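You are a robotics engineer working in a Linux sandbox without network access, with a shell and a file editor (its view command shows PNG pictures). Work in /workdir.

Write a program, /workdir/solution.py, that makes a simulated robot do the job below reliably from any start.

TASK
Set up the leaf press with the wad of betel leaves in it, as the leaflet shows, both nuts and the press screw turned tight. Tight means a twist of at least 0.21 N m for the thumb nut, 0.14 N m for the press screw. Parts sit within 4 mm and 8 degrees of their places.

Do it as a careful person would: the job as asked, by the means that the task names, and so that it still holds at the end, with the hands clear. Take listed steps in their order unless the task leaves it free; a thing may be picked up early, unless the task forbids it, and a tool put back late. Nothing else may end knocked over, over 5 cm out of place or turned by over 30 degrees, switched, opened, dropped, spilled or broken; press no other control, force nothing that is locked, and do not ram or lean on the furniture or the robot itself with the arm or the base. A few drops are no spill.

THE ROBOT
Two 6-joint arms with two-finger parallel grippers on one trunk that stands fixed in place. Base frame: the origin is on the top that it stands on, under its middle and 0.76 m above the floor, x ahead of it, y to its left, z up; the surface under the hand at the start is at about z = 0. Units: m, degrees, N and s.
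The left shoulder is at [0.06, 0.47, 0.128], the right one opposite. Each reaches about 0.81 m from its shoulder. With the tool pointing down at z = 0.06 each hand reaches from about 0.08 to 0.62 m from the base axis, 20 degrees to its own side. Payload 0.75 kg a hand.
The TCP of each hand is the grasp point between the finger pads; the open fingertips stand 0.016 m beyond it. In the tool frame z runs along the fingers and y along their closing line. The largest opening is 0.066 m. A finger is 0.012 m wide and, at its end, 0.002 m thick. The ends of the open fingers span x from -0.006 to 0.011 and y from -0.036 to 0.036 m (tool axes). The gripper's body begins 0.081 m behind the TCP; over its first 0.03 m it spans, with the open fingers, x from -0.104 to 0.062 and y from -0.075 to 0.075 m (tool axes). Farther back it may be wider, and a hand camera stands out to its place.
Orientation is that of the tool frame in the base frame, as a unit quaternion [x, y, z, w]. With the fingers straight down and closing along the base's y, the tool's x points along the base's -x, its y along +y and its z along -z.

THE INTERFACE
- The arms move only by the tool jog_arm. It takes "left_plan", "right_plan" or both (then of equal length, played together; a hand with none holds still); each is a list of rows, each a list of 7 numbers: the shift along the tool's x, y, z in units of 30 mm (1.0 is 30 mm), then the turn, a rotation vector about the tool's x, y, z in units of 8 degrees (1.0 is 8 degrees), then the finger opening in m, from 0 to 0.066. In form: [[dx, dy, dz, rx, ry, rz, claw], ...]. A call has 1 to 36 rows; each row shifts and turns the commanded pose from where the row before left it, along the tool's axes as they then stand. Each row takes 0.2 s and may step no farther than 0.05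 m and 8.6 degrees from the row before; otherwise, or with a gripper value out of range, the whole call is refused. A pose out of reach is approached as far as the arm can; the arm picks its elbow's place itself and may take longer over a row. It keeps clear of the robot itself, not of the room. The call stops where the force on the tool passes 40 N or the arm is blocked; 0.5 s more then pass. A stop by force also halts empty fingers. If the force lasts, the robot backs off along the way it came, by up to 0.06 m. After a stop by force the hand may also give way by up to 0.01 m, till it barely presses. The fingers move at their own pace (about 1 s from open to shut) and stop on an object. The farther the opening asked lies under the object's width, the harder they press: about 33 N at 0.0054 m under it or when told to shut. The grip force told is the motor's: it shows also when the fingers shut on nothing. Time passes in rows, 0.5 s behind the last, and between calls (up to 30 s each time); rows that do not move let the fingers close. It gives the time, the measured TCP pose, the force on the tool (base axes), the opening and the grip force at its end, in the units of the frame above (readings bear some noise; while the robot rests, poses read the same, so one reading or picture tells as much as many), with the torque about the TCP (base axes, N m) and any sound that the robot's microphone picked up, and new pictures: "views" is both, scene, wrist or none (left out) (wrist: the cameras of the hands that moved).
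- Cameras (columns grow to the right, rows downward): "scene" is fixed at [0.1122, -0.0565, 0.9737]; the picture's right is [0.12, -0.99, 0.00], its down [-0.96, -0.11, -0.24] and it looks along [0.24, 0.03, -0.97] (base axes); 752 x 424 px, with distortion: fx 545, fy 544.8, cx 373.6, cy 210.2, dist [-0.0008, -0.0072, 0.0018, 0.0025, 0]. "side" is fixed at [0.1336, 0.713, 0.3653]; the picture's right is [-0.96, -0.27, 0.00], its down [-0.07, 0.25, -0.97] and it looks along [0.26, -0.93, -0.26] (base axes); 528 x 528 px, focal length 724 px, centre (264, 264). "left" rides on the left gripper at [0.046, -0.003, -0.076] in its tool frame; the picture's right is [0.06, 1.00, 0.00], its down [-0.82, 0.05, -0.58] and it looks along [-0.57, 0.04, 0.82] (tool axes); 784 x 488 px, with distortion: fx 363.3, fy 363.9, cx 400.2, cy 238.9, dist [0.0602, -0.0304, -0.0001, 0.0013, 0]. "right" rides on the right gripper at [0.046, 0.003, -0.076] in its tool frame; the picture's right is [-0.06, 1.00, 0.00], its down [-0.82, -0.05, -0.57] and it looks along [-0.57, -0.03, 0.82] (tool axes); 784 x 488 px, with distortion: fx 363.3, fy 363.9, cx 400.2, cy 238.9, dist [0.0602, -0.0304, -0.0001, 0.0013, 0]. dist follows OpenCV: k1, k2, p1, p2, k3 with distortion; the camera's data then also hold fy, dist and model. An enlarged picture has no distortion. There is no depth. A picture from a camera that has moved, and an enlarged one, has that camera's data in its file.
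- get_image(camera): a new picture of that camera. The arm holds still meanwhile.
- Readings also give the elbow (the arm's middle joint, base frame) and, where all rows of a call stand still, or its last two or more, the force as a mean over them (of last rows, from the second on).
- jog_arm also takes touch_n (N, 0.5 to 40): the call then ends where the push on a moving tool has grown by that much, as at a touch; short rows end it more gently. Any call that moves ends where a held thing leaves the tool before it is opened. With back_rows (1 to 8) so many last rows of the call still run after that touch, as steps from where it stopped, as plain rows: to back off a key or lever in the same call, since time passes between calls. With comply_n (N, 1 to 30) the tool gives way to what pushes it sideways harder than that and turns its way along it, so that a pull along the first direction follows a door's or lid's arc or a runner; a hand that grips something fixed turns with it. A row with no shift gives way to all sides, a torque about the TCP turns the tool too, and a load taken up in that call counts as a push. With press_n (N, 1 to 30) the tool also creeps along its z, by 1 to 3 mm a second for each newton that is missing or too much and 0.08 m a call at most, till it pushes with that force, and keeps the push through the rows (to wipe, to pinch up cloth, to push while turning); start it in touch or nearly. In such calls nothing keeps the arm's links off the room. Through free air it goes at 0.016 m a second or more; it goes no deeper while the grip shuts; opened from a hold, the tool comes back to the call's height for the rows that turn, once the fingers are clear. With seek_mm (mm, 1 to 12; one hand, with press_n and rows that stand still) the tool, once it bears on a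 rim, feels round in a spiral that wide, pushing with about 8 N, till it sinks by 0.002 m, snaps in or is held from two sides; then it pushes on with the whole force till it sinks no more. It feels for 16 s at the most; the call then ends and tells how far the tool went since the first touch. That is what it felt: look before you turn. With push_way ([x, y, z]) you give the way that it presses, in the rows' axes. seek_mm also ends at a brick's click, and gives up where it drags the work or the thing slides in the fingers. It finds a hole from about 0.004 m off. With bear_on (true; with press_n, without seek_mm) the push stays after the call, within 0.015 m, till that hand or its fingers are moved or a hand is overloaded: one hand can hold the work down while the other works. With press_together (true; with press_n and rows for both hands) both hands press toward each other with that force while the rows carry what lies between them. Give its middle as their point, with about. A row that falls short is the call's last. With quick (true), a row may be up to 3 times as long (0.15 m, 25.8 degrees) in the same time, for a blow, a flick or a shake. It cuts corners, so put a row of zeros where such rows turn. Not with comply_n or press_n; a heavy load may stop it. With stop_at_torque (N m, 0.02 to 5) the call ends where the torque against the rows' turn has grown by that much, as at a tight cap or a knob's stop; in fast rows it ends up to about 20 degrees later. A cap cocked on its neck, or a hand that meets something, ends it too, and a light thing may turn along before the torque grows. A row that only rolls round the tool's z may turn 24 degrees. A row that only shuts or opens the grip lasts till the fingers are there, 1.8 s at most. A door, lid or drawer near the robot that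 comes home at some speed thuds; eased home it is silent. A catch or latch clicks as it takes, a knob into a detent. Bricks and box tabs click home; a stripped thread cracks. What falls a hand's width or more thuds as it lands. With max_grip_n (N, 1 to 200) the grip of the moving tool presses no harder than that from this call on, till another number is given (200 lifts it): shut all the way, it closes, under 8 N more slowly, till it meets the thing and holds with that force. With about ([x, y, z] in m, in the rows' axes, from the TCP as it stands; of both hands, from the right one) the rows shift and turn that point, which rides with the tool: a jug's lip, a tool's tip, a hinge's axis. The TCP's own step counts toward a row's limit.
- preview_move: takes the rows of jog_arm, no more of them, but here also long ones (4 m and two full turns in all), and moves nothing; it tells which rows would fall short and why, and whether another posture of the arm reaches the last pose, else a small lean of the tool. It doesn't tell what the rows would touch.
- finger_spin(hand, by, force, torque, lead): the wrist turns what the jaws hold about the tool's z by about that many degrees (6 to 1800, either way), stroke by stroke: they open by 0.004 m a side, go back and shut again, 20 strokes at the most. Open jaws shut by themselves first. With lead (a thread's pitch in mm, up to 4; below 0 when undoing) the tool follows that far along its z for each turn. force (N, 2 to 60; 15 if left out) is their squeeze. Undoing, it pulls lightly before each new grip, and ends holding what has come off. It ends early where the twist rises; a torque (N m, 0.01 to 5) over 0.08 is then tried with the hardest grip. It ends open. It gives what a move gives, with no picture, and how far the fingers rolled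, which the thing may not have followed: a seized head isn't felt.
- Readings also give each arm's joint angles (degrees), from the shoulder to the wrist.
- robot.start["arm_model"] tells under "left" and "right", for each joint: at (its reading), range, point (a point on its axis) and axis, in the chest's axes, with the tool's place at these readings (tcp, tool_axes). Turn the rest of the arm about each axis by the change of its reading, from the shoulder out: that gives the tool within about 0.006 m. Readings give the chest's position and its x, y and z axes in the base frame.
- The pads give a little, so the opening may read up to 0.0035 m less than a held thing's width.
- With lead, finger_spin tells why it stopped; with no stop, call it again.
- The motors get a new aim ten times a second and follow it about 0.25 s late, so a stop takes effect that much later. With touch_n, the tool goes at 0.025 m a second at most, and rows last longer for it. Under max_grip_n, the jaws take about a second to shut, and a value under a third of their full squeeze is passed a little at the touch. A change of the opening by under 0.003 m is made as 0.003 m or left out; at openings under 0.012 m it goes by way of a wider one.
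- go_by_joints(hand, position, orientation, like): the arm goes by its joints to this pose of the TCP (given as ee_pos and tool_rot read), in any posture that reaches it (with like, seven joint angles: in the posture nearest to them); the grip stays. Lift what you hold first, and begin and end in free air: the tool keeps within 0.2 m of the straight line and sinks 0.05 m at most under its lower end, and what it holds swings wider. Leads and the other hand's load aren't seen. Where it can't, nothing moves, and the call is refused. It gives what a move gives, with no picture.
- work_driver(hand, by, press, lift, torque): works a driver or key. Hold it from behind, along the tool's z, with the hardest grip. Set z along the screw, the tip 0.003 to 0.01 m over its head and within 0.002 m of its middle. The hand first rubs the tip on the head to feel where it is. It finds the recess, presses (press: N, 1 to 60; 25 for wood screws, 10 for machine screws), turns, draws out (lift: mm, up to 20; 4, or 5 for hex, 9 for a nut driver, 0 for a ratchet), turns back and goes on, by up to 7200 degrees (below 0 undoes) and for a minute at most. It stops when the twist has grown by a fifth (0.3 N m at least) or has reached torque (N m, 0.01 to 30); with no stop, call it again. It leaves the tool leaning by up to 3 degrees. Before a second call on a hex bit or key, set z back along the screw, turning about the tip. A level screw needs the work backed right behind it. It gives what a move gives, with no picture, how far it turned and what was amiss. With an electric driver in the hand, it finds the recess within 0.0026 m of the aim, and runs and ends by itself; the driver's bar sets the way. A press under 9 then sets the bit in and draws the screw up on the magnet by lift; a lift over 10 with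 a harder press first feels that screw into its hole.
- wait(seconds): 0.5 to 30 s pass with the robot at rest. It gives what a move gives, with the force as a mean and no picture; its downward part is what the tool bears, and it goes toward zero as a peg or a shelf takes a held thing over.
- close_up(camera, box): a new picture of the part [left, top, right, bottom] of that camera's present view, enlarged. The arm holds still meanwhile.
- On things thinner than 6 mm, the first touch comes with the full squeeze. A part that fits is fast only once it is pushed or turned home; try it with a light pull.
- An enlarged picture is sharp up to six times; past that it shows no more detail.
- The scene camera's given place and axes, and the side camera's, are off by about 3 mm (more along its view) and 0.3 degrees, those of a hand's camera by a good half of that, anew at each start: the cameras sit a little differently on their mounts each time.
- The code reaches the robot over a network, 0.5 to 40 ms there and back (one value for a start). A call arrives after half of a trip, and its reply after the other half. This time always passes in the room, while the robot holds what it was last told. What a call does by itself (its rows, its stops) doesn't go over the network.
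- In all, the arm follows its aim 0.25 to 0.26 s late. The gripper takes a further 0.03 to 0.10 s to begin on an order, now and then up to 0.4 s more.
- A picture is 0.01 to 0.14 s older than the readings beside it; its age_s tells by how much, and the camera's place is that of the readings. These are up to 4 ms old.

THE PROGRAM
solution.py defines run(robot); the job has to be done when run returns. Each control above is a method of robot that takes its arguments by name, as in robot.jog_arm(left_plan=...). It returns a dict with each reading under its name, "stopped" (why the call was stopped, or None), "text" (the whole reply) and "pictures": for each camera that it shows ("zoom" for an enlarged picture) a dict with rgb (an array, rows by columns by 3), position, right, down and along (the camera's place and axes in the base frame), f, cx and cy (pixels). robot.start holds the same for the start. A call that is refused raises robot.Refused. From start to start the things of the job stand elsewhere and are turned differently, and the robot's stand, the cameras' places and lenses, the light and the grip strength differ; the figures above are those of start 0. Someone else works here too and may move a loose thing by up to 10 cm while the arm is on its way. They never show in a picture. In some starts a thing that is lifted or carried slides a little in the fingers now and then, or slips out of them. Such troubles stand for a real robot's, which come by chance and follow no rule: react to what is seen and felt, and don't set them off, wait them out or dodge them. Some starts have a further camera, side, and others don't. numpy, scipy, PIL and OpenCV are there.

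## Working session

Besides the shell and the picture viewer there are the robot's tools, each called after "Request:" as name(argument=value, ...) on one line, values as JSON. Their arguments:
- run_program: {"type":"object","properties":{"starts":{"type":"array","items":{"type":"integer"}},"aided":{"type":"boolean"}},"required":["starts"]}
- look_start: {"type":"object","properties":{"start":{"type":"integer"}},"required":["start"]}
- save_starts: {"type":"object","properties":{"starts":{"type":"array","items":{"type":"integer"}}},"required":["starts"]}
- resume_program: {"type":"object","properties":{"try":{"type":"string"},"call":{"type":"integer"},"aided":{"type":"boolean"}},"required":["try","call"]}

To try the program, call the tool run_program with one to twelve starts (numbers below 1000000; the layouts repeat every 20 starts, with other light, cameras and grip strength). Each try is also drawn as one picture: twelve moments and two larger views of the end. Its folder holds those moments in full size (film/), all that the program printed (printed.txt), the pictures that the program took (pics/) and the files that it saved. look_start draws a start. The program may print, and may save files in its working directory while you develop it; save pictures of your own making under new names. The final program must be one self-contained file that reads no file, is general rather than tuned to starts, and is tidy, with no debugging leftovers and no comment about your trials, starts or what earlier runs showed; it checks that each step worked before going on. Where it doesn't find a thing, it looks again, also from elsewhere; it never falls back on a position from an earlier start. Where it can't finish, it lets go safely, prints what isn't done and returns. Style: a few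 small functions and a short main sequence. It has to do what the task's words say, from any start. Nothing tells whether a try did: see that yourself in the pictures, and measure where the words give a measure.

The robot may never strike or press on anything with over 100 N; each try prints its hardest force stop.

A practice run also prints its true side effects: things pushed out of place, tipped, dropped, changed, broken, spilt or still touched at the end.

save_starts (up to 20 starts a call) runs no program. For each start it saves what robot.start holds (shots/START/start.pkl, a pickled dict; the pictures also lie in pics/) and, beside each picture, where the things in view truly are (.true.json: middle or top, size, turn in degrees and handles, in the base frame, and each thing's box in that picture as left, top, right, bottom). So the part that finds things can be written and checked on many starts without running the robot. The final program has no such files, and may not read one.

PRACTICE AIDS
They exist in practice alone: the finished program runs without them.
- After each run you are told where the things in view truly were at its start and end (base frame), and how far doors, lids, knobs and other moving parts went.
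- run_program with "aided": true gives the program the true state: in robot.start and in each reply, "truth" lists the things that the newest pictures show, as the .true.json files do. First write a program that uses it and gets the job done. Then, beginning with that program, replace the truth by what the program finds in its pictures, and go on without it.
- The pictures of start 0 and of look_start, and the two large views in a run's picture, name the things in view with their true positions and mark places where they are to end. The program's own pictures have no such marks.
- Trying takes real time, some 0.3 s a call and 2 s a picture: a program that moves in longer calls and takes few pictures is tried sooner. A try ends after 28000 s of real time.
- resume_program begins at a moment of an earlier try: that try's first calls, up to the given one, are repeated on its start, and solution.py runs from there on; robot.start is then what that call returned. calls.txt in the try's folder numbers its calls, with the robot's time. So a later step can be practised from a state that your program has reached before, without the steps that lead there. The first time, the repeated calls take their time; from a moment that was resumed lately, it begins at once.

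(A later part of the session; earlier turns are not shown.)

Request:
run_program(starts=[49,50,51,52,54,57], aided=true)

```text
start 49: the program ran to its end; ended at 892 s after 497 calls; force stops 0; side effects: none; picture: runs/032_start49/film.png
truly, at the start (base frame, m): leaf press frame middle [0.259, -0.1, 0.072], turned -106.0 degrees; juice beaker middle [0.152, 0.082, 0.034], turned 126.0 degrees; strainer basket middle [0.272, 0.035, 0.031], turned 6.0 degrees; betel leaf wad middle [0.352, 0.07, 0.017], turned 24.0 degrees; piston middle [0.418, 0.083, 0.03], turned -115.0 degrees; crossbar middle [0.183, -0.353, 0.013], turned 170.0 degrees; thumb nut middle [0.324, -0.309, 0.015], turned -173.0 degrees; thumb nut middle [0.248, -0.237, 0.015], turned 24.0 degrees; press screw middle [0.422, -0.29, 0.029], turned -73.0 degrees; strainer board middle [0.303, 0.098, 0.004], turned -88.0 degrees; fresh betel leaf middle [0.347, 0.266, 0.005], its own corners [[0.309, 0.305, 0.005], [0.295, 0.256, 0.006], [0.352, 0.24, 0.005], [0.366, 0.287, 0.004]], 100% lying open; crossbar board middle [0.296, -0.291, 0.017], turned -91.0 degrees; fresh betel leaf middle [0.271, 0.305, 0.005], its own corners [[0.247, 0.248, 0.004], [0.305, 0.254, 0.005], [0.274, 0.37, 0.004], [0.271, 0.37, 0.004]], 100% lying open; steel cup of fennel seeds middle [0.33, -0.4, 0.02], turned -90.0 degrees; steel thali middle [0.32, 0.31, 0.012], turned -90.0 degrees; leaflet middle [0.597, -0.142, 0.133], turned -92.0 degrees
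truly, at the end (base frame, m): leaf press frame middle [0.259, -0.1, 0.072], turned -106.0 degrees; juice beaker middle [0.259, -0.101, 0.042], turned 29.0 degrees; strainer basket middle [0.259, -0.102, 0.063], turned 13.0 degrees; betel leaf wad middle [0.26, -0.102, 0.051], turned -49.0 degrees; piston middle [0.259, -0.103, 0.082], turned 150.0 degrees; crossbar middle [0.259, -0.101, 0.124], turned -107.0 degrees; thumb nut middle [0.324, -0.309, 0.015], turned -173.0 degrees; thumb nut middle [0.173, 0.07, 0.021], turned 180.0 degrees; press screw middle [0.422, -0.29, 0.029], turned -73.0 degrees; napkin middle [0.26, 0.535, 0.002], its own corners [[0.183, 0.603, 0.001], [0.182, 0.597, 0.002], [0.187, 0.598, 0.003], [0.189, 0.6, 0.004]], 27% lying open; steel cup of fennel seeds middle [0.33, -0.4, 0.02], turned -90.0 degrees; steel cup of cardamom pods middle [0.365, -0.485, 0.02], turned -90.0 degrees; fresh betel leaf middle [0.349, 0.344, 0.005], its own corners [[0.291, 0.361, 0.004], [0.306, 0.302, 0.006], [0.362, 0.312, 0.005], [0.345, 0.379, 0.004]], 100% lying open; steel thali middle [0.32, 0.31, 0.012], turned -90.0 degrees; fresh betel leaf middle [0.271, 0.305, 0.005], its own corners [[0.247, 0.248, 0.004], [0.305, 0.254, 0.005], [0.274, 0.37, 0.004], [0.271, 0.37, 0.004]], 100% lying open; steel cup of rock sugar middle [0.42, -0.405, 0.02], turned -90.0 degrees
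Trying again: the nut isn't to be found.
Trying again: the nut doesn't go in.
Trying again: the nut doesn't go in.
Trying again: the nut doesn't go in.
Trying again: the nut doesn't go in.
Stopped: the nut doesn't go in. Not done: nut, nut, screw

start 50: the program ran to its end; ended at 380 s after 251 calls; force stops 0; side effects: none; picture: runs/032_start50/film.png
truly, at the start (base frame, m): leaf press frame middle [0.355, 0.048, 0.072], turned -113.0 degrees; juice beaker middle [0.181, 0.293, 0.031], turned -166.0 degrees; strainer basket middle [0.33, 0.25, 0.033], turned -90.0 degrees; betel leaf wad middle [0.405, 0.25, 0.017], turned -90.0 degrees; piston middle [0.473, 0.209, 0.03], turned -86.0 degrees; crossbar middle [0.289, -0.169, 0.025], turned -1.0 degrees; thumb nut middle [0.262, -0.113, 0.015], turned -177.0 degrees; thumb nut middle [0.35, -0.109, 0.015], turned 22.0 degrees; press screw middle [0.409, -0.107, 0.029], turned -128.0 degrees; crossbar board middle [0.359, -0.142, 0.017], turned -91.0 degrees; strainer board middle [0.355, 0.25, 0.004], turned -90.0 degrees; steel cup of fennel seeds middle [0.38, -0.25, 0.02], turned -90.0 degrees; steel cup of rock sugar middle [0.47, -0.255, 0.02], turned -90.0 degrees; steel cup of cardamom pods middle [0.415, -0.335, 0.02], turned -90.0 degrees; fresh betel leaf middle [0.397, 0.416, 0.005], its own corners [[0.359, 0.455, 0.005], [0.345, 0.406, 0.006], [0.402, 0.39, 0.005], [0.416, 0.437, 0.004]], 100% lying open; fresh betel leaf middle [0.321, 0.455, 0.005], its own corners [[0.297, 0.398, 0.004], [0.355, 0.404, 0.005], [0.325, 0.52, 0.004], [0.321, 0.52, 0.004]], 100% lying open
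truly, at the end (base frame, m): leaf press frame middle [0.355, 0.048, 0.072], turned -113.0 degrees; juice beaker middle [0.354, 0.049, 0.042], turned 141.0 degrees; strainer basket middle [0.355, 0.05, 0.063], turned -141.0 degrees; betel leaf wad middle [0.358, 0.053, 0.051], turned -116.0 degrees; piston middle [0.355, 0.05, 0.082], turned -86.0 degrees; crossbar middle [0.29, -0.169, 0.025], turned -1.0 degrees; thumb nut middle [0.262, -0.113, 0.015], turned -177.0 degrees; thumb nut middle [0.35, -0.109, 0.015], turned 22.0 degrees; press screw middle [0.412, -0.108, 0.03], turned -16.0 degrees; crossbar board middle [0.359, -0.142, 0.017], turned -91.0 degrees; steel cup of fennel seeds middle [0.38, -0.25, 0.02], turned -90.0 degrees; steel cup of rock sugar middle [0.47, -0.255, 0.02], turned -90.0 degrees; steel cup of cardamom pods middle [0.415, -0.335, 0.02], turned -90.0 degrees; fresh betel leaf middle [0.321, 0.455, 0.005], its own corners [[0.297, 0.398, 0.004], [0.355, 0.404, 0.005], [0.325, 0.52, 0.004], [0.321, 0.52, 0.004]], 100% lying open; steel thali middle [0.37, 0.46, 0.012], turned -90.0 degrees; fresh betel leaf middle [0.399, 0.494, 0.005], its own corners [[0.341, 0.511, 0.004], [0.356, 0.452, 0.006], [0.412, 0.462, 0.005], [0.395, 0.529, 0.004]], 100% lying open
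Trying again: the basket doesn't go in.
Trying again: the basket has slid in the fingers.
Trying again: no way to bring the crossbar to its place.
Trying again: no way to bring the crossbar to its place.
Trying again: no way to bring the crossbar to its place.
Trying again: no way to bring the crossbar to its place.
Trying again: the crossbar left the fingers.
dev cap

start 51: the program ran to its end; ended at 358 s after 216 calls; force stops 0; side effects: none; picture: runs/032_start51/film.png
truly, at the start (base frame, m): leaf press frame middle [0.35, 0.033, 0.072], turned -88.0 degrees; juice beaker middle [0.213, 0.254, 0.034], turned -66.0 degrees; strainer basket middle [0.33, 0.25, 0.033], turned -90.0 degrees; betel leaf wad middle [0.403, 0.227, 0.017], turned 67.0 degrees; piston middle [0.472, 0.281, 0.03], turned -90.0 degrees; crossbar middle [0.242, -0.158, 0.021], turned 78.0 degrees; thumb nut middle [0.35, -0.098, 0.015], turned -117.0 degrees; thumb nut middle [0.301, -0.101, 0.015], turned -94.0 degrees; press screw middle [0.464, -0.144, 0.029], turned -29.0 degrees; strainer board middle [0.355, 0.25, 0.004], turned -90.0 degrees; crossbar board middle [0.338, -0.134, 0.017], turned -94.0 degrees; fresh betel leaf middle [0.397, 0.416, 0.005], its own corners [[0.359, 0.455, 0.005], [0.345, 0.406, 0.006], [0.402, 0.39, 0.005], [0.416, 0.437, 0.004]], 100% lying open; fresh betel leaf middle [0.321, 0.455, 0.005], its own corners [[0.297, 0.398, 0.004], [0.355, 0.404, 0.005], [0.324, 0.52, 0.004], [0.321, 0.52, 0.004]], 100% lying open; steel cup of fennel seeds middle [0.38, -0.25, 0.02], turned -90.0 degrees; steel thali middle [0.37, 0.46, 0.012], turned -90.0 degrees; leaflet middle [0.632, 0.013, 0.133], turned -89.0 degrees
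truly, at the end (base frame, m): leaf press frame middle [0.35, 0.033, 0.072], turned -88.0 degrees; juice beaker middle [0.35, 0.034, 0.042], turned -109.0 degrees; strainer basket middle [0.351, 0.033, 0.063], turned -114.0 degrees; betel leaf wad middle [0.351, 0.035, 0.051], turned 33.0 degrees; piston middle [0.351, 0.032, 0.082], turned -149.0 degrees; crossbar middle [0.242, -0.158, 0.021], turned 78.0 degrees; thumb nut middle [0.35, -0.098, 0.015], turned -117.0 degrees; thumb nut middle [0.301, -0.101, 0.015], turned -94.0 degrees; press screw middle [0.464, -0.144, 0.029], turned -29.0 degrees; side plate middle [0.31, -0.535, 0.01], turned -90.0 degrees; fresh betel leaf middle [0.321, 0.455, 0.005], its own corners [[0.297, 0.398, 0.004], [0.355, 0.404, 0.005], [0.324, 0.52, 0.004], [0.321, 0.52, 0.004]], 100% lying open; steel thali middle [0.37, 0.46, 0.012], turned -90.0 degrees; fresh betel leaf middle [0.399, 0.494, 0.005], its own corners [[0.341, 0.511, 0.004], [0.356, 0.452, 0.006], [0.412, 0.462, 0.005], [0.395, 0.529, 0.004]], 100% lying open; fresh betel leaf middle [0.397, 0.416, 0.005], its own corners [[0.359, 0.455, 0.005], [0.345, 0.406, 0.006], [0.402, 0.39, 0.005], [0.416, 0.437, 0.004]], 100% lying open; steel cup of cardamom pods middle [0.415, -0.335, 0.02], turned -90.0 degrees; napkin middle [0.31, 0.685, 0.002], its own corners [[0.233, 0.753, 0.001], [0.232, 0.747, 0.002], [0.237, 0.748, 0.003], [0.239, 0.75, 0.004]], 27% lying open
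Trying again: no way to bring the crossbar to its place.
Trying again: no way to bring the crossbar to its place.
Trying again: no way to bring the crossbar to its place.
Trying again: no way to bring the crossbar to its place.
Stopped: no way to bring the crossbar to its place. Not done: crossbar, nut, nut, screw

start 52: the program ran to its end; ended at 101 s after 40 calls; force stops 0; side effects: press beaker is still touched; picture: runs/032_start52/film.png
truly, at the start (base frame, m): leaf press frame middle [0.325, 0.062, 0.072], turned -89.0 degrees; juice beaker middle [0.24, 0.25, 0.034], turned -90.0 degrees; strainer basket middle [0.342, 0.212, 0.033], turned 83.0 degrees; betel leaf wad middle [0.425, 0.278, 0.017], turned 87.0 degrees; piston middle [0.505, 0.238, 0.03], turned -75.0 degrees; crossbar middle [0.249, -0.135, 0.021], turned -86.0 degrees; thumb nut middle [0.361, -0.074, 0.012], turned -151.0 degrees; thumb nut middle [0.426, -0.172, 0.015], turned -98.0 degrees; press screw middle [0.461, -0.094, 0.029], turned -130.0 degrees; crossbar board middle [0.346, -0.133, 0.017], turned -89.0 degrees; strainer board middle [0.355, 0.25, 0.004], turned -90.0 degrees; steel cup of fennel seeds middle [0.38, -0.25, 0.02], turned -90.0 degrees; fresh betel leaf middle [0.397, 0.416, 0.005], its own corners [[0.359, 0.455, 0.005], [0.345, 0.406, 0.006], [0.402, 0.39, 0.005], [0.416, 0.437, 0.004]], 100% lying open; steel cup of rock sugar middle [0.47, -0.255, 0.02], turned -90.0 degrees; fresh betel leaf middle [0.321, 0.455, 0.005], its own corners [[0.297, 0.398, 0.004], [0.355, 0.404, 0.005], [0.325, 0.52, 0.004], [0.321, 0.52, 0.004]], 100% lying open; leaflet middle [0.63, -0.045, 0.133], turned -92.0 degrees
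truly, at the end (base frame, m): leaf press frame middle [0.325, 0.062, 0.072], turned -89.0 degrees; juice beaker middle [0.238, 0.254, 0.389], turned -89.0 degrees; strainer basket middle [0.342, 0.212, 0.033], turned 83.0 degrees; betel leaf wad middle [0.425, 0.278, 0.017], turned 87.0 degrees; piston middle [0.505, 0.238, 0.03], turned -75.0 degrees; crossbar middle [0.249, -0.135, 0.021], turned -86.0 degrees; thumb nut middle [0.361, -0.074, 0.012], turned -151.0 degrees; thumb nut middle [0.426, -0.172, 0.015], turned -98.0 degrees; press screw middle [0.461, -0.094, 0.029], turned -130.0 degrees; side plate middle [0.31, -0.535, 0.01], turned -90.0 degrees; steel cup of cardamom pods middle [0.415, -0.335, 0.02], turned -90.0 degrees; steel cup of fennel seeds middle [0.38, -0.25, 0.02], turned -90.0 degrees; lid middle [0.56, -0.55, 0.059], turned -12.0 degrees; steel cup of rock sugar middle [0.47, -0.255, 0.02], turned -90.0 degrees; food box middle [0.56, -0.55, 0.03], turned -12.0 degrees; lid middle [0.6, -0.38, 0.093], turned -102.0 degrees
Trying again: no way to bring the beaker to its place.
Trying again: no way to bring the beaker to its place.
Trying again: no way to bring the beaker to its place.
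Trying again: no way to bring the beaker to its place.
Stopped: no way to bring the beaker to its place. Not done: beaker, basket, wad, piston, crossbar, nut, nut, screw
The hands aren't parked yet: the left arm finds no clear way.
The hands aren't parked yet: the left arm finds no clear way.
dev cap

start 54: the program ran to its end; ended at 1452 s after 805 calls; force stops 0; side effects: none; picture: runs/032_start54/film.png
truly, at the start (base frame, m): leaf press frame middle [0.277, 0.015, 0.072], turned -95.0 degrees; juice beaker middle [0.151, 0.132, 0.031], turned 27.0 degrees; strainer basket middle [0.253, 0.195, 0.033], turned -114.0 degrees; betel leaf wad middle [0.355, 0.149, 0.017], turned -11.0 degrees; piston middle [0.425, 0.2, 0.03], turned -90.0 degrees; crossbar middle [0.235, -0.216, 0.025], turned 0.0 degrees; thumb nut middle [0.317, -0.126, 0.008], turned 41.0 degrees; thumb nut middle [0.24, -0.166, 0.015], turned -62.0 degrees; press screw middle [0.434, -0.195, 0.029], turned 157.0 degrees; crossbar board middle [0.305, -0.188, 0.017], turned -90.0 degrees; steel cup of fennel seeds middle [0.33, -0.3, 0.02], turned -90.0 degrees; steel cup of rock sugar middle [0.42, -0.305, 0.02], turned -90.0 degrees; strainer board middle [0.305, 0.2, 0.004], turned -90.0 degrees; leaflet middle [0.587, -0.051, 0.133], turned -91.0 degrees; steel cup of cardamom pods middle [0.365, -0.385, 0.02], turned -90.0 degrees; fresh betel leaf middle [0.347, 0.366, 0.005], its own corners [[0.309, 0.405, 0.005], [0.295, 0.356, 0.006], [0.352, 0.34, 0.005], [0.366, 0.387, 0.004]], 100% lying open
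truly, at the end (base frame, m): leaf press frame middle [0.277, 0.015, 0.072], turned -95.0 degrees; juice beaker middle [0.276, 0.016, 0.042], turned 48.0 degrees; strainer basket middle [0.275, 0.015, 0.063], turned -146.0 degrees; betel leaf wad middle [0.278, 0.016, 0.051], turned 30.0 degrees; piston middle [0.276, 0.014, 0.082], turned -98.0 degrees; crossbar middle [0.277, 0.016, 0.124], turned -95.0 degrees; thumb nut middle [0.282, 0.077, 0.134], turned -63.0 degrees; thumb nut middle [0.272, -0.046, 0.134], turned -48.0 degrees; press screw middle [0.277, 0.016, 0.138], turned -111.0 degrees; fresh betel leaf middle [0.271, 0.405, 0.005], its own corners [[0.247, 0.348, 0.004], [0.305, 0.354, 0.005], [0.275, 0.47, 0.004], [0.271, 0.47, 0.004]], 100% lying open; steel thali middle [0.32, 0.41, 0.012], turned -90.0 degrees; fresh betel leaf middle [0.349, 0.444, 0.005], its own corners [[0.291, 0.461, 0.004], [0.306, 0.402, 0.006], [0.362, 0.412, 0.005], [0.345, 0.479, 0.004]], 100% lying open; side plate middle [0.26, -0.585, 0.01], turned -90.0 degrees; steel cup of cardamom pods middle [0.365, -0.385, 0.02], turned -90.0 degrees; fresh betel leaf middle [0.347, 0.366, 0.005], its own corners [[0.309, 0.405, 0.005], [0.295, 0.356, 0.006], [0.352, 0.34, 0.005], [0.366, 0.387, 0.004]], 100% lying open; napkin middle [0.26, 0.635, 0.002], its own corners [[0.183, 0.703, 0.001], [0.182, 0.697, 0.002], [0.187, 0.698, 0.003], [0.189, 0.7, 0.004]], 27% lying open
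Trying again: the nut doesn't go in.
Trying again: the nut doesn't go in.
Trying again: the nut doesn't go in.
Trying again: the nut doesn't go in.
Trying again: the screw isn't where it was.
Trying again: the screw doesn't go in.

start 57: the program ran to its end; ended at 475 s after 265 calls; force stops 0; side effects: none; picture: runs/032_start57/film.png
truly, at the start (base frame, m): leaf press frame middle [0.296, -0.051, 0.072], turned -112.0 degrees; juice beaker middle [0.189, 0.117, 0.034], turned 93.0 degrees; strainer basket middle [0.296, 0.136, 0.033], turned -89.0 degrees; betel leaf wad middle [0.364, 0.12, 0.017], turned 173.0 degrees; piston middle [0.44, 0.138, 0.03], turned -89.0 degrees; crossbar middle [0.197, -0.296, 0.016], turned 0.0 degrees; thumb nut middle [0.154, -0.176, 0.008], turned -31.0 degrees; thumb nut middle [0.438, -0.285, 0.015], turned 89.0 degrees; press screw middle [0.34, -0.196, 0.029], turned 103.0 degrees; strainer board middle [0.32, 0.136, 0.004], turned -89.0 degrees; crossbar board middle [0.305, -0.238, 0.017], turned -90.0 degrees; steel cup of fennel seeds middle [0.33, -0.35, 0.02], turned -90.0 degrees; fresh betel leaf middle [0.347, 0.316, 0.005], its own corners [[0.309, 0.355, 0.005], [0.295, 0.306, 0.006], [0.352, 0.29, 0.005], [0.366, 0.337, 0.004]], 100% lying open; leaflet middle [0.599, -0.105, 0.133], turned -91.0 degrees; steel cup of rock sugar middle [0.42, -0.355, 0.02], turned -90.0 degrees; fresh betel leaf middle [0.271, 0.355, 0.005], its own corners [[0.247, 0.298, 0.004], [0.305, 0.304, 0.005], [0.275, 0.42, 0.004], [0.271, 0.42, 0.004]], 100% lying open
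truly, at the end (base frame, m): leaf press frame middle [0.296, -0.051, 0.072], turned -112.0 degrees; juice beaker middle [0.296, -0.051, 0.042], turned 93.0 degrees; strainer basket middle [0.296, -0.051, 0.063], turned -48.0 degrees; betel leaf wad middle [0.301, -0.052, 0.051], turned 86.0 degrees; piston middle [0.296, -0.051, 0.082], turned -44.0 degrees; crossbar middle [0.197, -0.291, 0.015], turned -1.0 degrees; thumb nut middle [0.155, -0.165, 0.008], turned -25.0 degrees; thumb nut middle [0.437, -0.281, 0.015], turned 87.0 degrees; press screw middle [0.341, -0.193, 0.029], turned 102.0 degrees; crossbar board middle [0.305, -0.231, 0.017], turned -91.0 degrees; steel cup of fennel seeds middle [0.33, -0.35, 0.02], turned -90.0 degrees; steel cup of cardamom pods middle [0.365, -0.435, 0.02], turned -90.0 degrees; fresh betel leaf middle [0.349, 0.394, 0.005], its own corners [[0.291, 0.411, 0.004], [0.306, 0.352, 0.006], [0.362, 0.362, 0.005], [0.345, 0.429, 0.004]], 100% lying open; napkin middle [0.26, 0.585, 0.002], its own corners [[0.183, 0.653, 0.001], [0.182, 0.647, 0.002], [0.187, 0.648, 0.003], [0.189, 0.65, 0.004]], 27% lying open; steel cup of rock sugar middle [0.42, -0.355, 0.02], turned -90.0 degrees; steel thali middle [0.32, 0.36, 0.012], turned -90.0 degrees
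Trying again: the piston isn't where it was.
Trying again: the fingers missed the crossbar.
Trying again: no way to bring the crossbar to its place.
Trying again: no way to bring the crossbar to its place.
Trying again: no way to bring the crossbar to its place.
Trying again: no way to bring the crossbar to its place.
Stopped: no way to bring the crossbar to its place. Not done: crossbar, nut, nut, screw
dev cap
```

```bash
cd /workdir && W=200 ./lg 032_start52 9 45; echo; W=200 SKIP="travel" ./lg 032_start50 45 110
```

```text
  9    search place frame 0.49 0.19 0.14 0.10 best [321.1 56.2 -0.2] t0 y90 -> 1
  9  survey begin frame [325, 62, 72] y-89 t0; beaker [240, 250, 34] y-90 t0; basket [342, 212, 33] y83 t0; wad [425, 278, 17] y87 t0; piston [505, 238, 30] y-75 t0; crossbar [249, -135, 21] y-86 t27;
  9    search begin crossbar 0.59 0.38 0.25 0.23 best [244.0 -139.7 8.7] t27 y94 -> 4
  9    search begin basket 0.71 0.29 0.21 0.16 best [339.8 207.8 2.6] t1 y-0 -> 3
  9    search begin beaker 0.57 0.33 0.20 0.19 best [238.4 246.9 -0.5] t1 y-0 -> 2
  9    search begin piston 0.53 0.17 0.15 0.11 best [503.1 233.9 1.6] t0 y-0 -> 1
  9    search begin wad 0.39 0.13 0.09 0.06 best [420.3 271.9 5.6] t0 y-0 -> 1
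  9    search begin screw 0.43 0.20 0.18 0.17 best [441.5 -123.2 22.5] t90 y128 -> 2
  9    search begin nut 0.78 0.61 0.26 0.23 best [423.0 -176.8 6.1] t1 y-0 -> 2
  9    search begin nut 0.61 0.26 0.23 0.21 best [356.7 -84.6 10.3] t47 y1 -> 1
  9 === MOUNT beaker t 8 cpu 40s
 10   travel l look_at [187.7 236.0 250.2] tilt 0 miss [-0.8 0.7 0.6][-0.1 0.7 -0.0]
 11   look l look_at learnt [-0.6 -6.7 0.1][0.2 -1.3 0.0] | beaker [240, 250, 34] y-90 t0
 12   travel l look_at [249.2 296.8 113.9] tilt 0 miss [0.8 0.1 0.6][0.1 0.3 0.1]
 13   look l look_at learnt [-1.7 -1.2 -0.0][0.1 -0.1 -0.1] | beaker [240, 250, 34] y-90 t0
 14   travel l look_at [287.1 262.2 113.9] tilt 0 miss [0.7 0.5 -0.2][0.1 -0.1 -0.2]
 15   look l look_at learnt [-0.2 -0.3 -0.4][0.0 -0.0 -0.1] | beaker [240, 250, 34] y-90 t0
 15    fit confirm basket 0.52/0.59 [-2.9 -3.9 3.6][-0.8 1.5 -0.0] 1
 15  inspect beaker 0.35 0.35 0.35 0.30 best [236.2 242.6 57.7] t180 y-179 lost: []
 15  route beaker left lean 135 h32 stand [133.4 -59.5 29.0] t90 y-135 2.3s
 16   travel l approach [206.7 224.5 62.0] tilt 45 miss [-3.0 -1.7 0.8][-0.2 0.8 -0.0]
 17   look l approach learnt [-1.5 -0.6 -0.2][0.0 0.1 0.1] | beaker [240, 250, 34] y-90 t0
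 17    fit approach beaker 0.50/1.00 [0.8 0.8 -0.7][-0.1 -0.0 -0.2] 1
 24   ease left 0.1 [-0.2 -0.2 -0.4][0.1 -0.0 -0.1] 28.8/2.2/2 22.7/1.4/3 16.4/0.6/3 10.5/0.2/2 4.7/1.0/2 1.6/0.4/2 0.1/0.5/2
 26   fingers clasp 0 -> 56.7 13.3 [0.0 0.2 0.2][0.0 -0.0 0.0]
 27   look l check_hand learnt [-0.0 -0.3 -0.0][-0.1 -0.0 -0.0] | beaker [240, 249, 34] y-90 t0
 27    fit check_hand beaker 0.59/0.86 [0.1 0.8 0.0][0.1 -0.5 0.3] 1
 28 PRINT Trying again: no way to bring the beaker to its place.
 30 PRINT Trying again: no way to bring the beaker to its place.
 32 PRINT Trying again: no way to bring the beaker to its place.
 34 PRINT Trying again: no way to bring the beaker to its place.
 36 PRINT Stopped: no way to bring the beaker to its place. Not done: beaker, basket, wad, piston, crossbar, nut, nut, screw
 38 PRINT The hands aren't parked yet: the left arm finds no clear way.
 40 PRINT The hands aren't parked yet: the left arm finds no clear way.
 40 DEV CAP
 40 END cpu 65s mem 424

 46   look l look_at learnt [0.1 0.0 -0.1][0.0 0.0 0.0] | beaker [355, 48, 42] y145 t0
 46    fit sits beaker 0.53/1.00 [-0.2 -0.1 -0.8][0.2 0.1 -0.5] 1
 46  sits beaker True
 46 === MOUNT basket t 89 cpu 50s
 48   look l look_at learnt [0.1 -0.1 -0.3][0.0 0.0 0.0] | basket [330, 250, 33] y-90 t0
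 50   look l look_at learnt [-0.2 -0.0 -0.1][-0.0 0.1 0.1] | basket [330, 250, 33] y-90 t0
 50    fit confirm piston 0.61/0.97 [-2.4 -2.4 4.5][0.2 0.3 0.0] 1
 50    fit confirm wad 0.29/1.00 [-1.1 -0.3 2.6][0.0 -0.0 -0.3] 1
 50  inspect basket 0.54 0.54 0.54 0.27 best [331.4 252.1 7.9] t1 y-0 lost: []
 50  route basket left lean 0 h37 SEAT 0.2s
 52   look l approach learnt [0.1 -0.2 -0.1][0.0 -0.0 -0.0] | basket [330, 250, 33] y-90 t0
 52    fit approach basket 0.68/1.00 [0.2 -0.2 -0.2][-0.2 -0.2 0.6] 1
 59   ease left 0.9 [0.4 0.2 -0.9][0.1 0.0 0.0] 29.6/0.3/3 22.0/0.8/3 16.3/0.0/2 9.9/0.2/4 3.8/0.6/2 1.9/1.4/2 0.9/0.5/2
 61   fingers clasp 0 -> 47.0 13.8 [-0.1 -0.0 -0.0][-0.0 0.0 -0.0]
 62   look l check_hand learnt [0.0 -0.2 0.3][-0.1 -0.0 0.0] | basket [330, 250, 33] y-90 t0
 62    fit check_hand basket 0.60/0.84 [0.4 -0.3 0.1][0.0 0.3 0.0] 1
 63  route basket left lean 0 h38 SEAT 0.0s
 65   look l check_hand learnt [0.2 0.2 0.8][0.0 -0.1 -0.1] | basket [355, 47, 119] y-133 t1
 65    fit check_hand basket 0.54/0.85 [0.5 0.3 0.1][-0.5 0.6 0.0] 1
 68   ease left -1.9 [0.3 1.1 1.9][-0.0 -0.1 0.2] 7.9/1.7/2 1.3/2.0/0 -1.9/1.2/2
 69   look l check_hand learnt [0.1 -0.2 -0.0][-0.0 -0.1 -0.0] | basket [355, 47, 102] y-133 t0
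 69    fit check_hand basket 0.54/0.84 [-0.1 0.0 0.1][-0.0 -0.1 0.0] 1
 73   ease left -0.4 [0.9 -0.0 0.4][0.1 -0.1 -0.0] 1.6/0.6/1 0.6/1.1/0 7.1/1.5/-4 -0.4/0.9/1
 76   ease left -0.2 [-1.4 -1.3 0.2][-0.0 0.3 -0.2] 6.2/1.8/3 2.5/1.8/2 -0.2/1.9/4
 78   ease left 25.3 [0.5 1.5 -25.3][0.4 -0.1 -0.2] 26.9/1.3/7 25.3/1.6/11
 78 PRINT Trying again: the basket doesn't go in.
 80  route basket left lean 1 h38 SEAT 0.0s
 82   look l check_hand learnt [-0.1 -0.2 0.2][-0.0 -0.0 -0.0] | basket [356, 51, 117] y-142 t6
 82    fit slid basket 0.55/0.84 [4.7 -2.1 -2.0][2.8 5.8 -0.2] 6
 82 PRINT Trying again: the basket has slid in the fingers.
 84  route basket left lean 7 h37 SEAT 0.0s
 86   look l check_hand learnt [0.1 0.0 0.1][-0.0 -0.0 0.1] | basket [356, 50, 115] y-142 t1
 86    fit check_hand basket 0.54/0.84 [0.1 -0.2 -0.0][0.3 0.0 -0.1] 1
 90   ease left -1.9 [1.3 -1.5 1.9][-0.4 0.1 0.3] 3.2/1.3/0 3.3/0.2/1 2.1/1.9/0 -1.9/2.0/1
 91   look l check_hand learnt [0.1 0.1 0.2][-0.0 0.0 0.0] | basket [353, 50, 102] y-142 t1
 91    fit check_hand basket 0.55/0.83 [0.0 -0.2 -0.0][0.2 0.0 -0.1] 1
 93   ease left 0.5 [-0.7 0.2 -0.5][0.2 -0.0 -0.1] 7.3/2.6/2 0.5/0.8/2
 95   ease left -3.4 [0.2 -1.1 3.4][0.0 -0.1 -0.4] 3.1/0.1/2 -3.4/1.1/2
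101   ease left 2.2 [0.3 0.7 -2.2][0.1 0.1 -0.0] 22.3/0.6/1 17.8/1.7/3 12.4/1.0/3 5.9/1.3/3 2.4/0.4/4 2.2/0.7/11
103   fingers put 50 -> 50.2 0.1 [0.9 0.1 -0.0][-0.1 -0.3 -0.1]
104   fingers put 57 -> 57.1 0.1 [0.7 -0.5 -0.1][-0.1 -0.2 0.0]
106   look l sits learnt [0.1 0.2 -0.5][0.0 -0.0 0.0] | basket [354, 49, 63] y-142 t0
108   look l look_at learnt [-0.3 0.4 -0.6][0.0 0.2 0.0] | basket [354, 49, 63] y-142 t0
108    fit sits basket 0.57/1.00 [-1.3 1.0 -0.4][-0.5 0.4 0.7] 1
108  sits basket True
108 === MOUNT wad t 158 cpu 64s
110   look l look_at learnt [-0.2 -0.6 0.0][-0.0 0.0 -0.0] | wad [405, 250, 17] y-90 t0
```

```bash
cd /workdir && for r in 50 51 57; do echo == $r; awk '/MOUNT crossbar/{p=1} p' runs/032_start$r/log.txt | grep -v "travel\|look [lr] look_at" | cut -c1-210 | head -24; done
```

```text
== 50
203 === MOUNT crossbar t 265 cpu 84s
210    fit confirm nut 0.67/1.00 [-0.6 -0.4 1.6][-0.4 0.8 -0.0] 1
210    fit confirm nut 0.63/1.00 [-4.8 2.7 5.5][8.8 14.5 0.3] 1
210  inspect crossbar 0.59 0.59 0.58 0.57 best [289.6 -166.3 28.0] t179 y-1 lost: []
210 PRINT Trying again: no way to bring the crossbar to its place.
212   fingers back_off 76 -> 66.0 0.0 [-0.1 -0.2 -0.1][0.0 0.0 0.0]
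217  inspect crossbar 0.58 0.58 0.58 0.55 best [289.4 -166.3 28.4] t179 y-1 lost: []
217 PRINT Trying again: no way to bring the crossbar to its place.
219   fingers back_off 76 -> 66.0 0.0 [-0.1 -0.0 0.1][-0.0 -0.0 -0.0]
224  inspect crossbar 0.59 0.59 0.58 0.57 best [289.6 -166.3 28.1] t179 y-1 lost: []
224 PRINT Trying again: no way to bring the crossbar to its place.
226   fingers back_off 76 -> 66.0 0.1 [-0.1 -0.2 -0.1][-0.1 0.1 -0.0]
231  inspect crossbar 0.58 0.58 0.58 0.56 best [289.4 -166.2 28.2] t179 y-1 lost: []
231 PRINT Trying again: no way to bring the crossbar to its place.
233   fingers back_off 76 -> 66.0 0.0 [0.1 0.1 0.1][-0.1 -0.1 -0.0]
238  inspect crossbar 0.56 0.56 0.56 0.54 best [289.8 -166.4 17.5] t1 y-1 lost: []
238  route crossbar right lean 25 h5 SEAT 0.2s
240   look r approach learnt [0.6 0.5 -0.0][0.1 0.0 -0.0] | crossbar [289, -169, 25] y-1 t0
240    fit approach crossbar 0.60/0.72 [-0.5 -0.0 -0.5][-0.2 0.0 0.2] 1
247   ease left -0.1 [0.2 -0.1 0.0][0.1 0.0 0.0] 29.8/0.8/2 24.2/1.8/2 18.4/1.0/2 12.5/0.9/-1 6.9/1.1/2 2.5/0.8/3 -0.1/0.2/3
249   fingers clasp 0 -> 29.8 29.9 [0.4 0.2 -0.1][-0.0 -0.1 -0.0]
250   look r check_hand learnt [0.0 0.2 -0.2][0.0 0.0 0.0] | crossbar [289, -169, 25] y-1 t0
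250    fit check_hand crossbar 0.50/0.70 [-0.5 0.1 0.0][-0.5 -0.2 0.2] 1
251    ! jog_arm {} {'stopped': 'stopped in row 7 (right hand): the held thing left the tool; the commanded pose is now the measured one'}
== 51
177 === MOUNT crossbar t 244 cpu 85s
184    fit confirm nut 0.74/1.00 [3.0 0.2 2.5][-2.6 -9.0 -0.4] 1
184    fit confirm nut 0.59/1.00 [4.1 0.8 3.0][-1.9 -11.0 -0.6] 1
184  inspect crossbar 0.55 0.54 0.54 0.50 best [246.8 -158.0 22.9] t160 y-102 lost: []
184 PRINT Trying again: no way to bring the crossbar to its place.
186   fingers back_off 76 -> 66.0 0.1 [-0.1 -0.0 -0.1][-0.0 0.0 -0.0]
191    fit confirm nut 0.74/0.65 [-0.1 -1.2 0.7][-0.9 -0.5 -0.0] 1
191    fit confirm nut 0.68/0.81 [-0.9 -2.0 1.3][-0.5 1.5 -0.0] 1
191  inspect crossbar 0.59 0.59 0.56 0.56 best [247.3 -158.3 22.9] t153 y-102 lost: []
191 PRINT Trying again: no way to bring the crossbar to its place.
193   fingers back_off 76 -> 66.0 0.0 [-0.2 -0.1 -0.1][0.0 0.1 0.0]
198  inspect crossbar 0.58 0.58 0.58 0.57 best [247.3 -158.3 23.1] t154 y-102 lost: []
198 PRINT Trying again: no way to bring the crossbar to its place.
200   fingers back_off 76 -> 66.0 0.0 [0.0 -0.1 -0.0][0.0 -0.0 -0.0]
205  inspect crossbar 0.59 0.59 0.58 0.56 best [247.3 -158.3 23.0] t153 y-102 lost: []
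205 PRINT Trying again: no way to bring the crossbar to its place.
207   fingers back_off 76 -> 66.0 0.1 [-0.2 -0.2 -0.0][-0.0 0.0 -0.0]
212  inspect crossbar 0.58 0.58 0.57 0.57 best [247.4 -158.3 23.1] t153 y-102 lost: []
212 PRINT Stopped: no way to bring the crossbar to its place. Not done: crossbar, nut, nut, screw
214   fingers back_off 76 -> 66.0 0.2 [0.0 -0.1 -0.0][0.0 -0.0 -0.0]
216 END cpu 144s mem 418
== 57
202 === MOUNT crossbar t 306 cpu 106s
207    fit confirm nut 0.62/1.00 [0.4 -0.6 -3.2][-3.2 1.3 -0.3] 1
207  inspect crossbar 0.39 0.39 0.39 0.31 best [197.1 -290.7 11.1] t53 y0 lost: []
207  route crossbar right lean 40 h1 stand [115.0 -71.3 0.0] t0 y0 2.2s
209   look r approach learnt [-0.3 0.2 -0.1][0.1 0.1 0.0] | crossbar [197, -296, 16] y0 t51
209    fit approach crossbar 0.51/0.69 [-0.3 -1.0 -0.2][-4.0 0.5 0.4] 1
216   ease left -0.3 [-0.1 -0.3 0.3][-0.1 0.1 0.2] 27.3/1.9/2 22.3/1.8/3 16.2/1.3/3 10.0/0.5/3 4.6/1.3/2 1.2/0.5/3 -0.3/0.3/3
218   fingers clasp 0 -> 9.6 33.5 [-0.3 -0.3 0.8][0.0 -0.1 0.1]
218 PRINT Trying again: the fingers missed the crossbar.
220   fingers back_off 20 -> 19.5 0.3 [-0.3 0.1 0.5][-0.0 0.1 0.0]
225    fit confirm teal board 0.54/0.35 [0.4 7.9 0.0][0.0 -0.0 -1.3] 1
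225    fit confirm nut 0.23/1.00 [1.9 6.0 -3.5][0.5 -3.8 0.8] 1
225    search inspect nut 0.60 0.28 0.21 0.17 best [185.7 -252.5 5.4] t83 y12 -> 1
225  inspect crossbar 0.46 0.42 0.41 0.22 best [219.3 -283.8 17.9] t89 y0 lost: []
225 PRINT Trying again: no way to bring the crossbar to its place.
227   fingers back_off 30 -> 29.7 0.1 [0.3 0.0 0.2][0.0 -0.2 0.0]
232    fit confirm screw 0.20/0.51 [2.7 6.5 1.4][8.4 -2.3 4.7] 1
232    fit confirm nut 0.24/1.00 [1.6 1.5 -0.7][-0.3 -6.0 1.9] 1
232    search inspect nut 0.51 0.34 0.27 0.23 best [177.3 -310.7 21.9] t102 y-99 -> 1
232  inspect crossbar 0.29 0.25 0.25 0.07 best [210.0 -284.8 14.2] t90 y0 lost: ['crossbar']
240    fit place blue board 0.59/0.77 [0.5 0.9 -0.2][-0.0 0.0 0.1] 1
240    fit place teal board 0.57/0.87 [-0.4 -0.1 -0.1][-0.0 0.0 0.1] 1
240    fit place frame 0.47/0.85 [0.2 0.7 -0.1][0.0 0.0 0.1] 1
240  survey sightings frame [296, -51, 72] y-112 t0; beaker [296, -51, 42] y93 t0; basket [296, -51, 63] y-48 t0; wad [301, -52, 51] y86 t0; piston [296, -51, 82] y-44 t0; crossbar [197, -291, 15] y-1 t90; nut 
```

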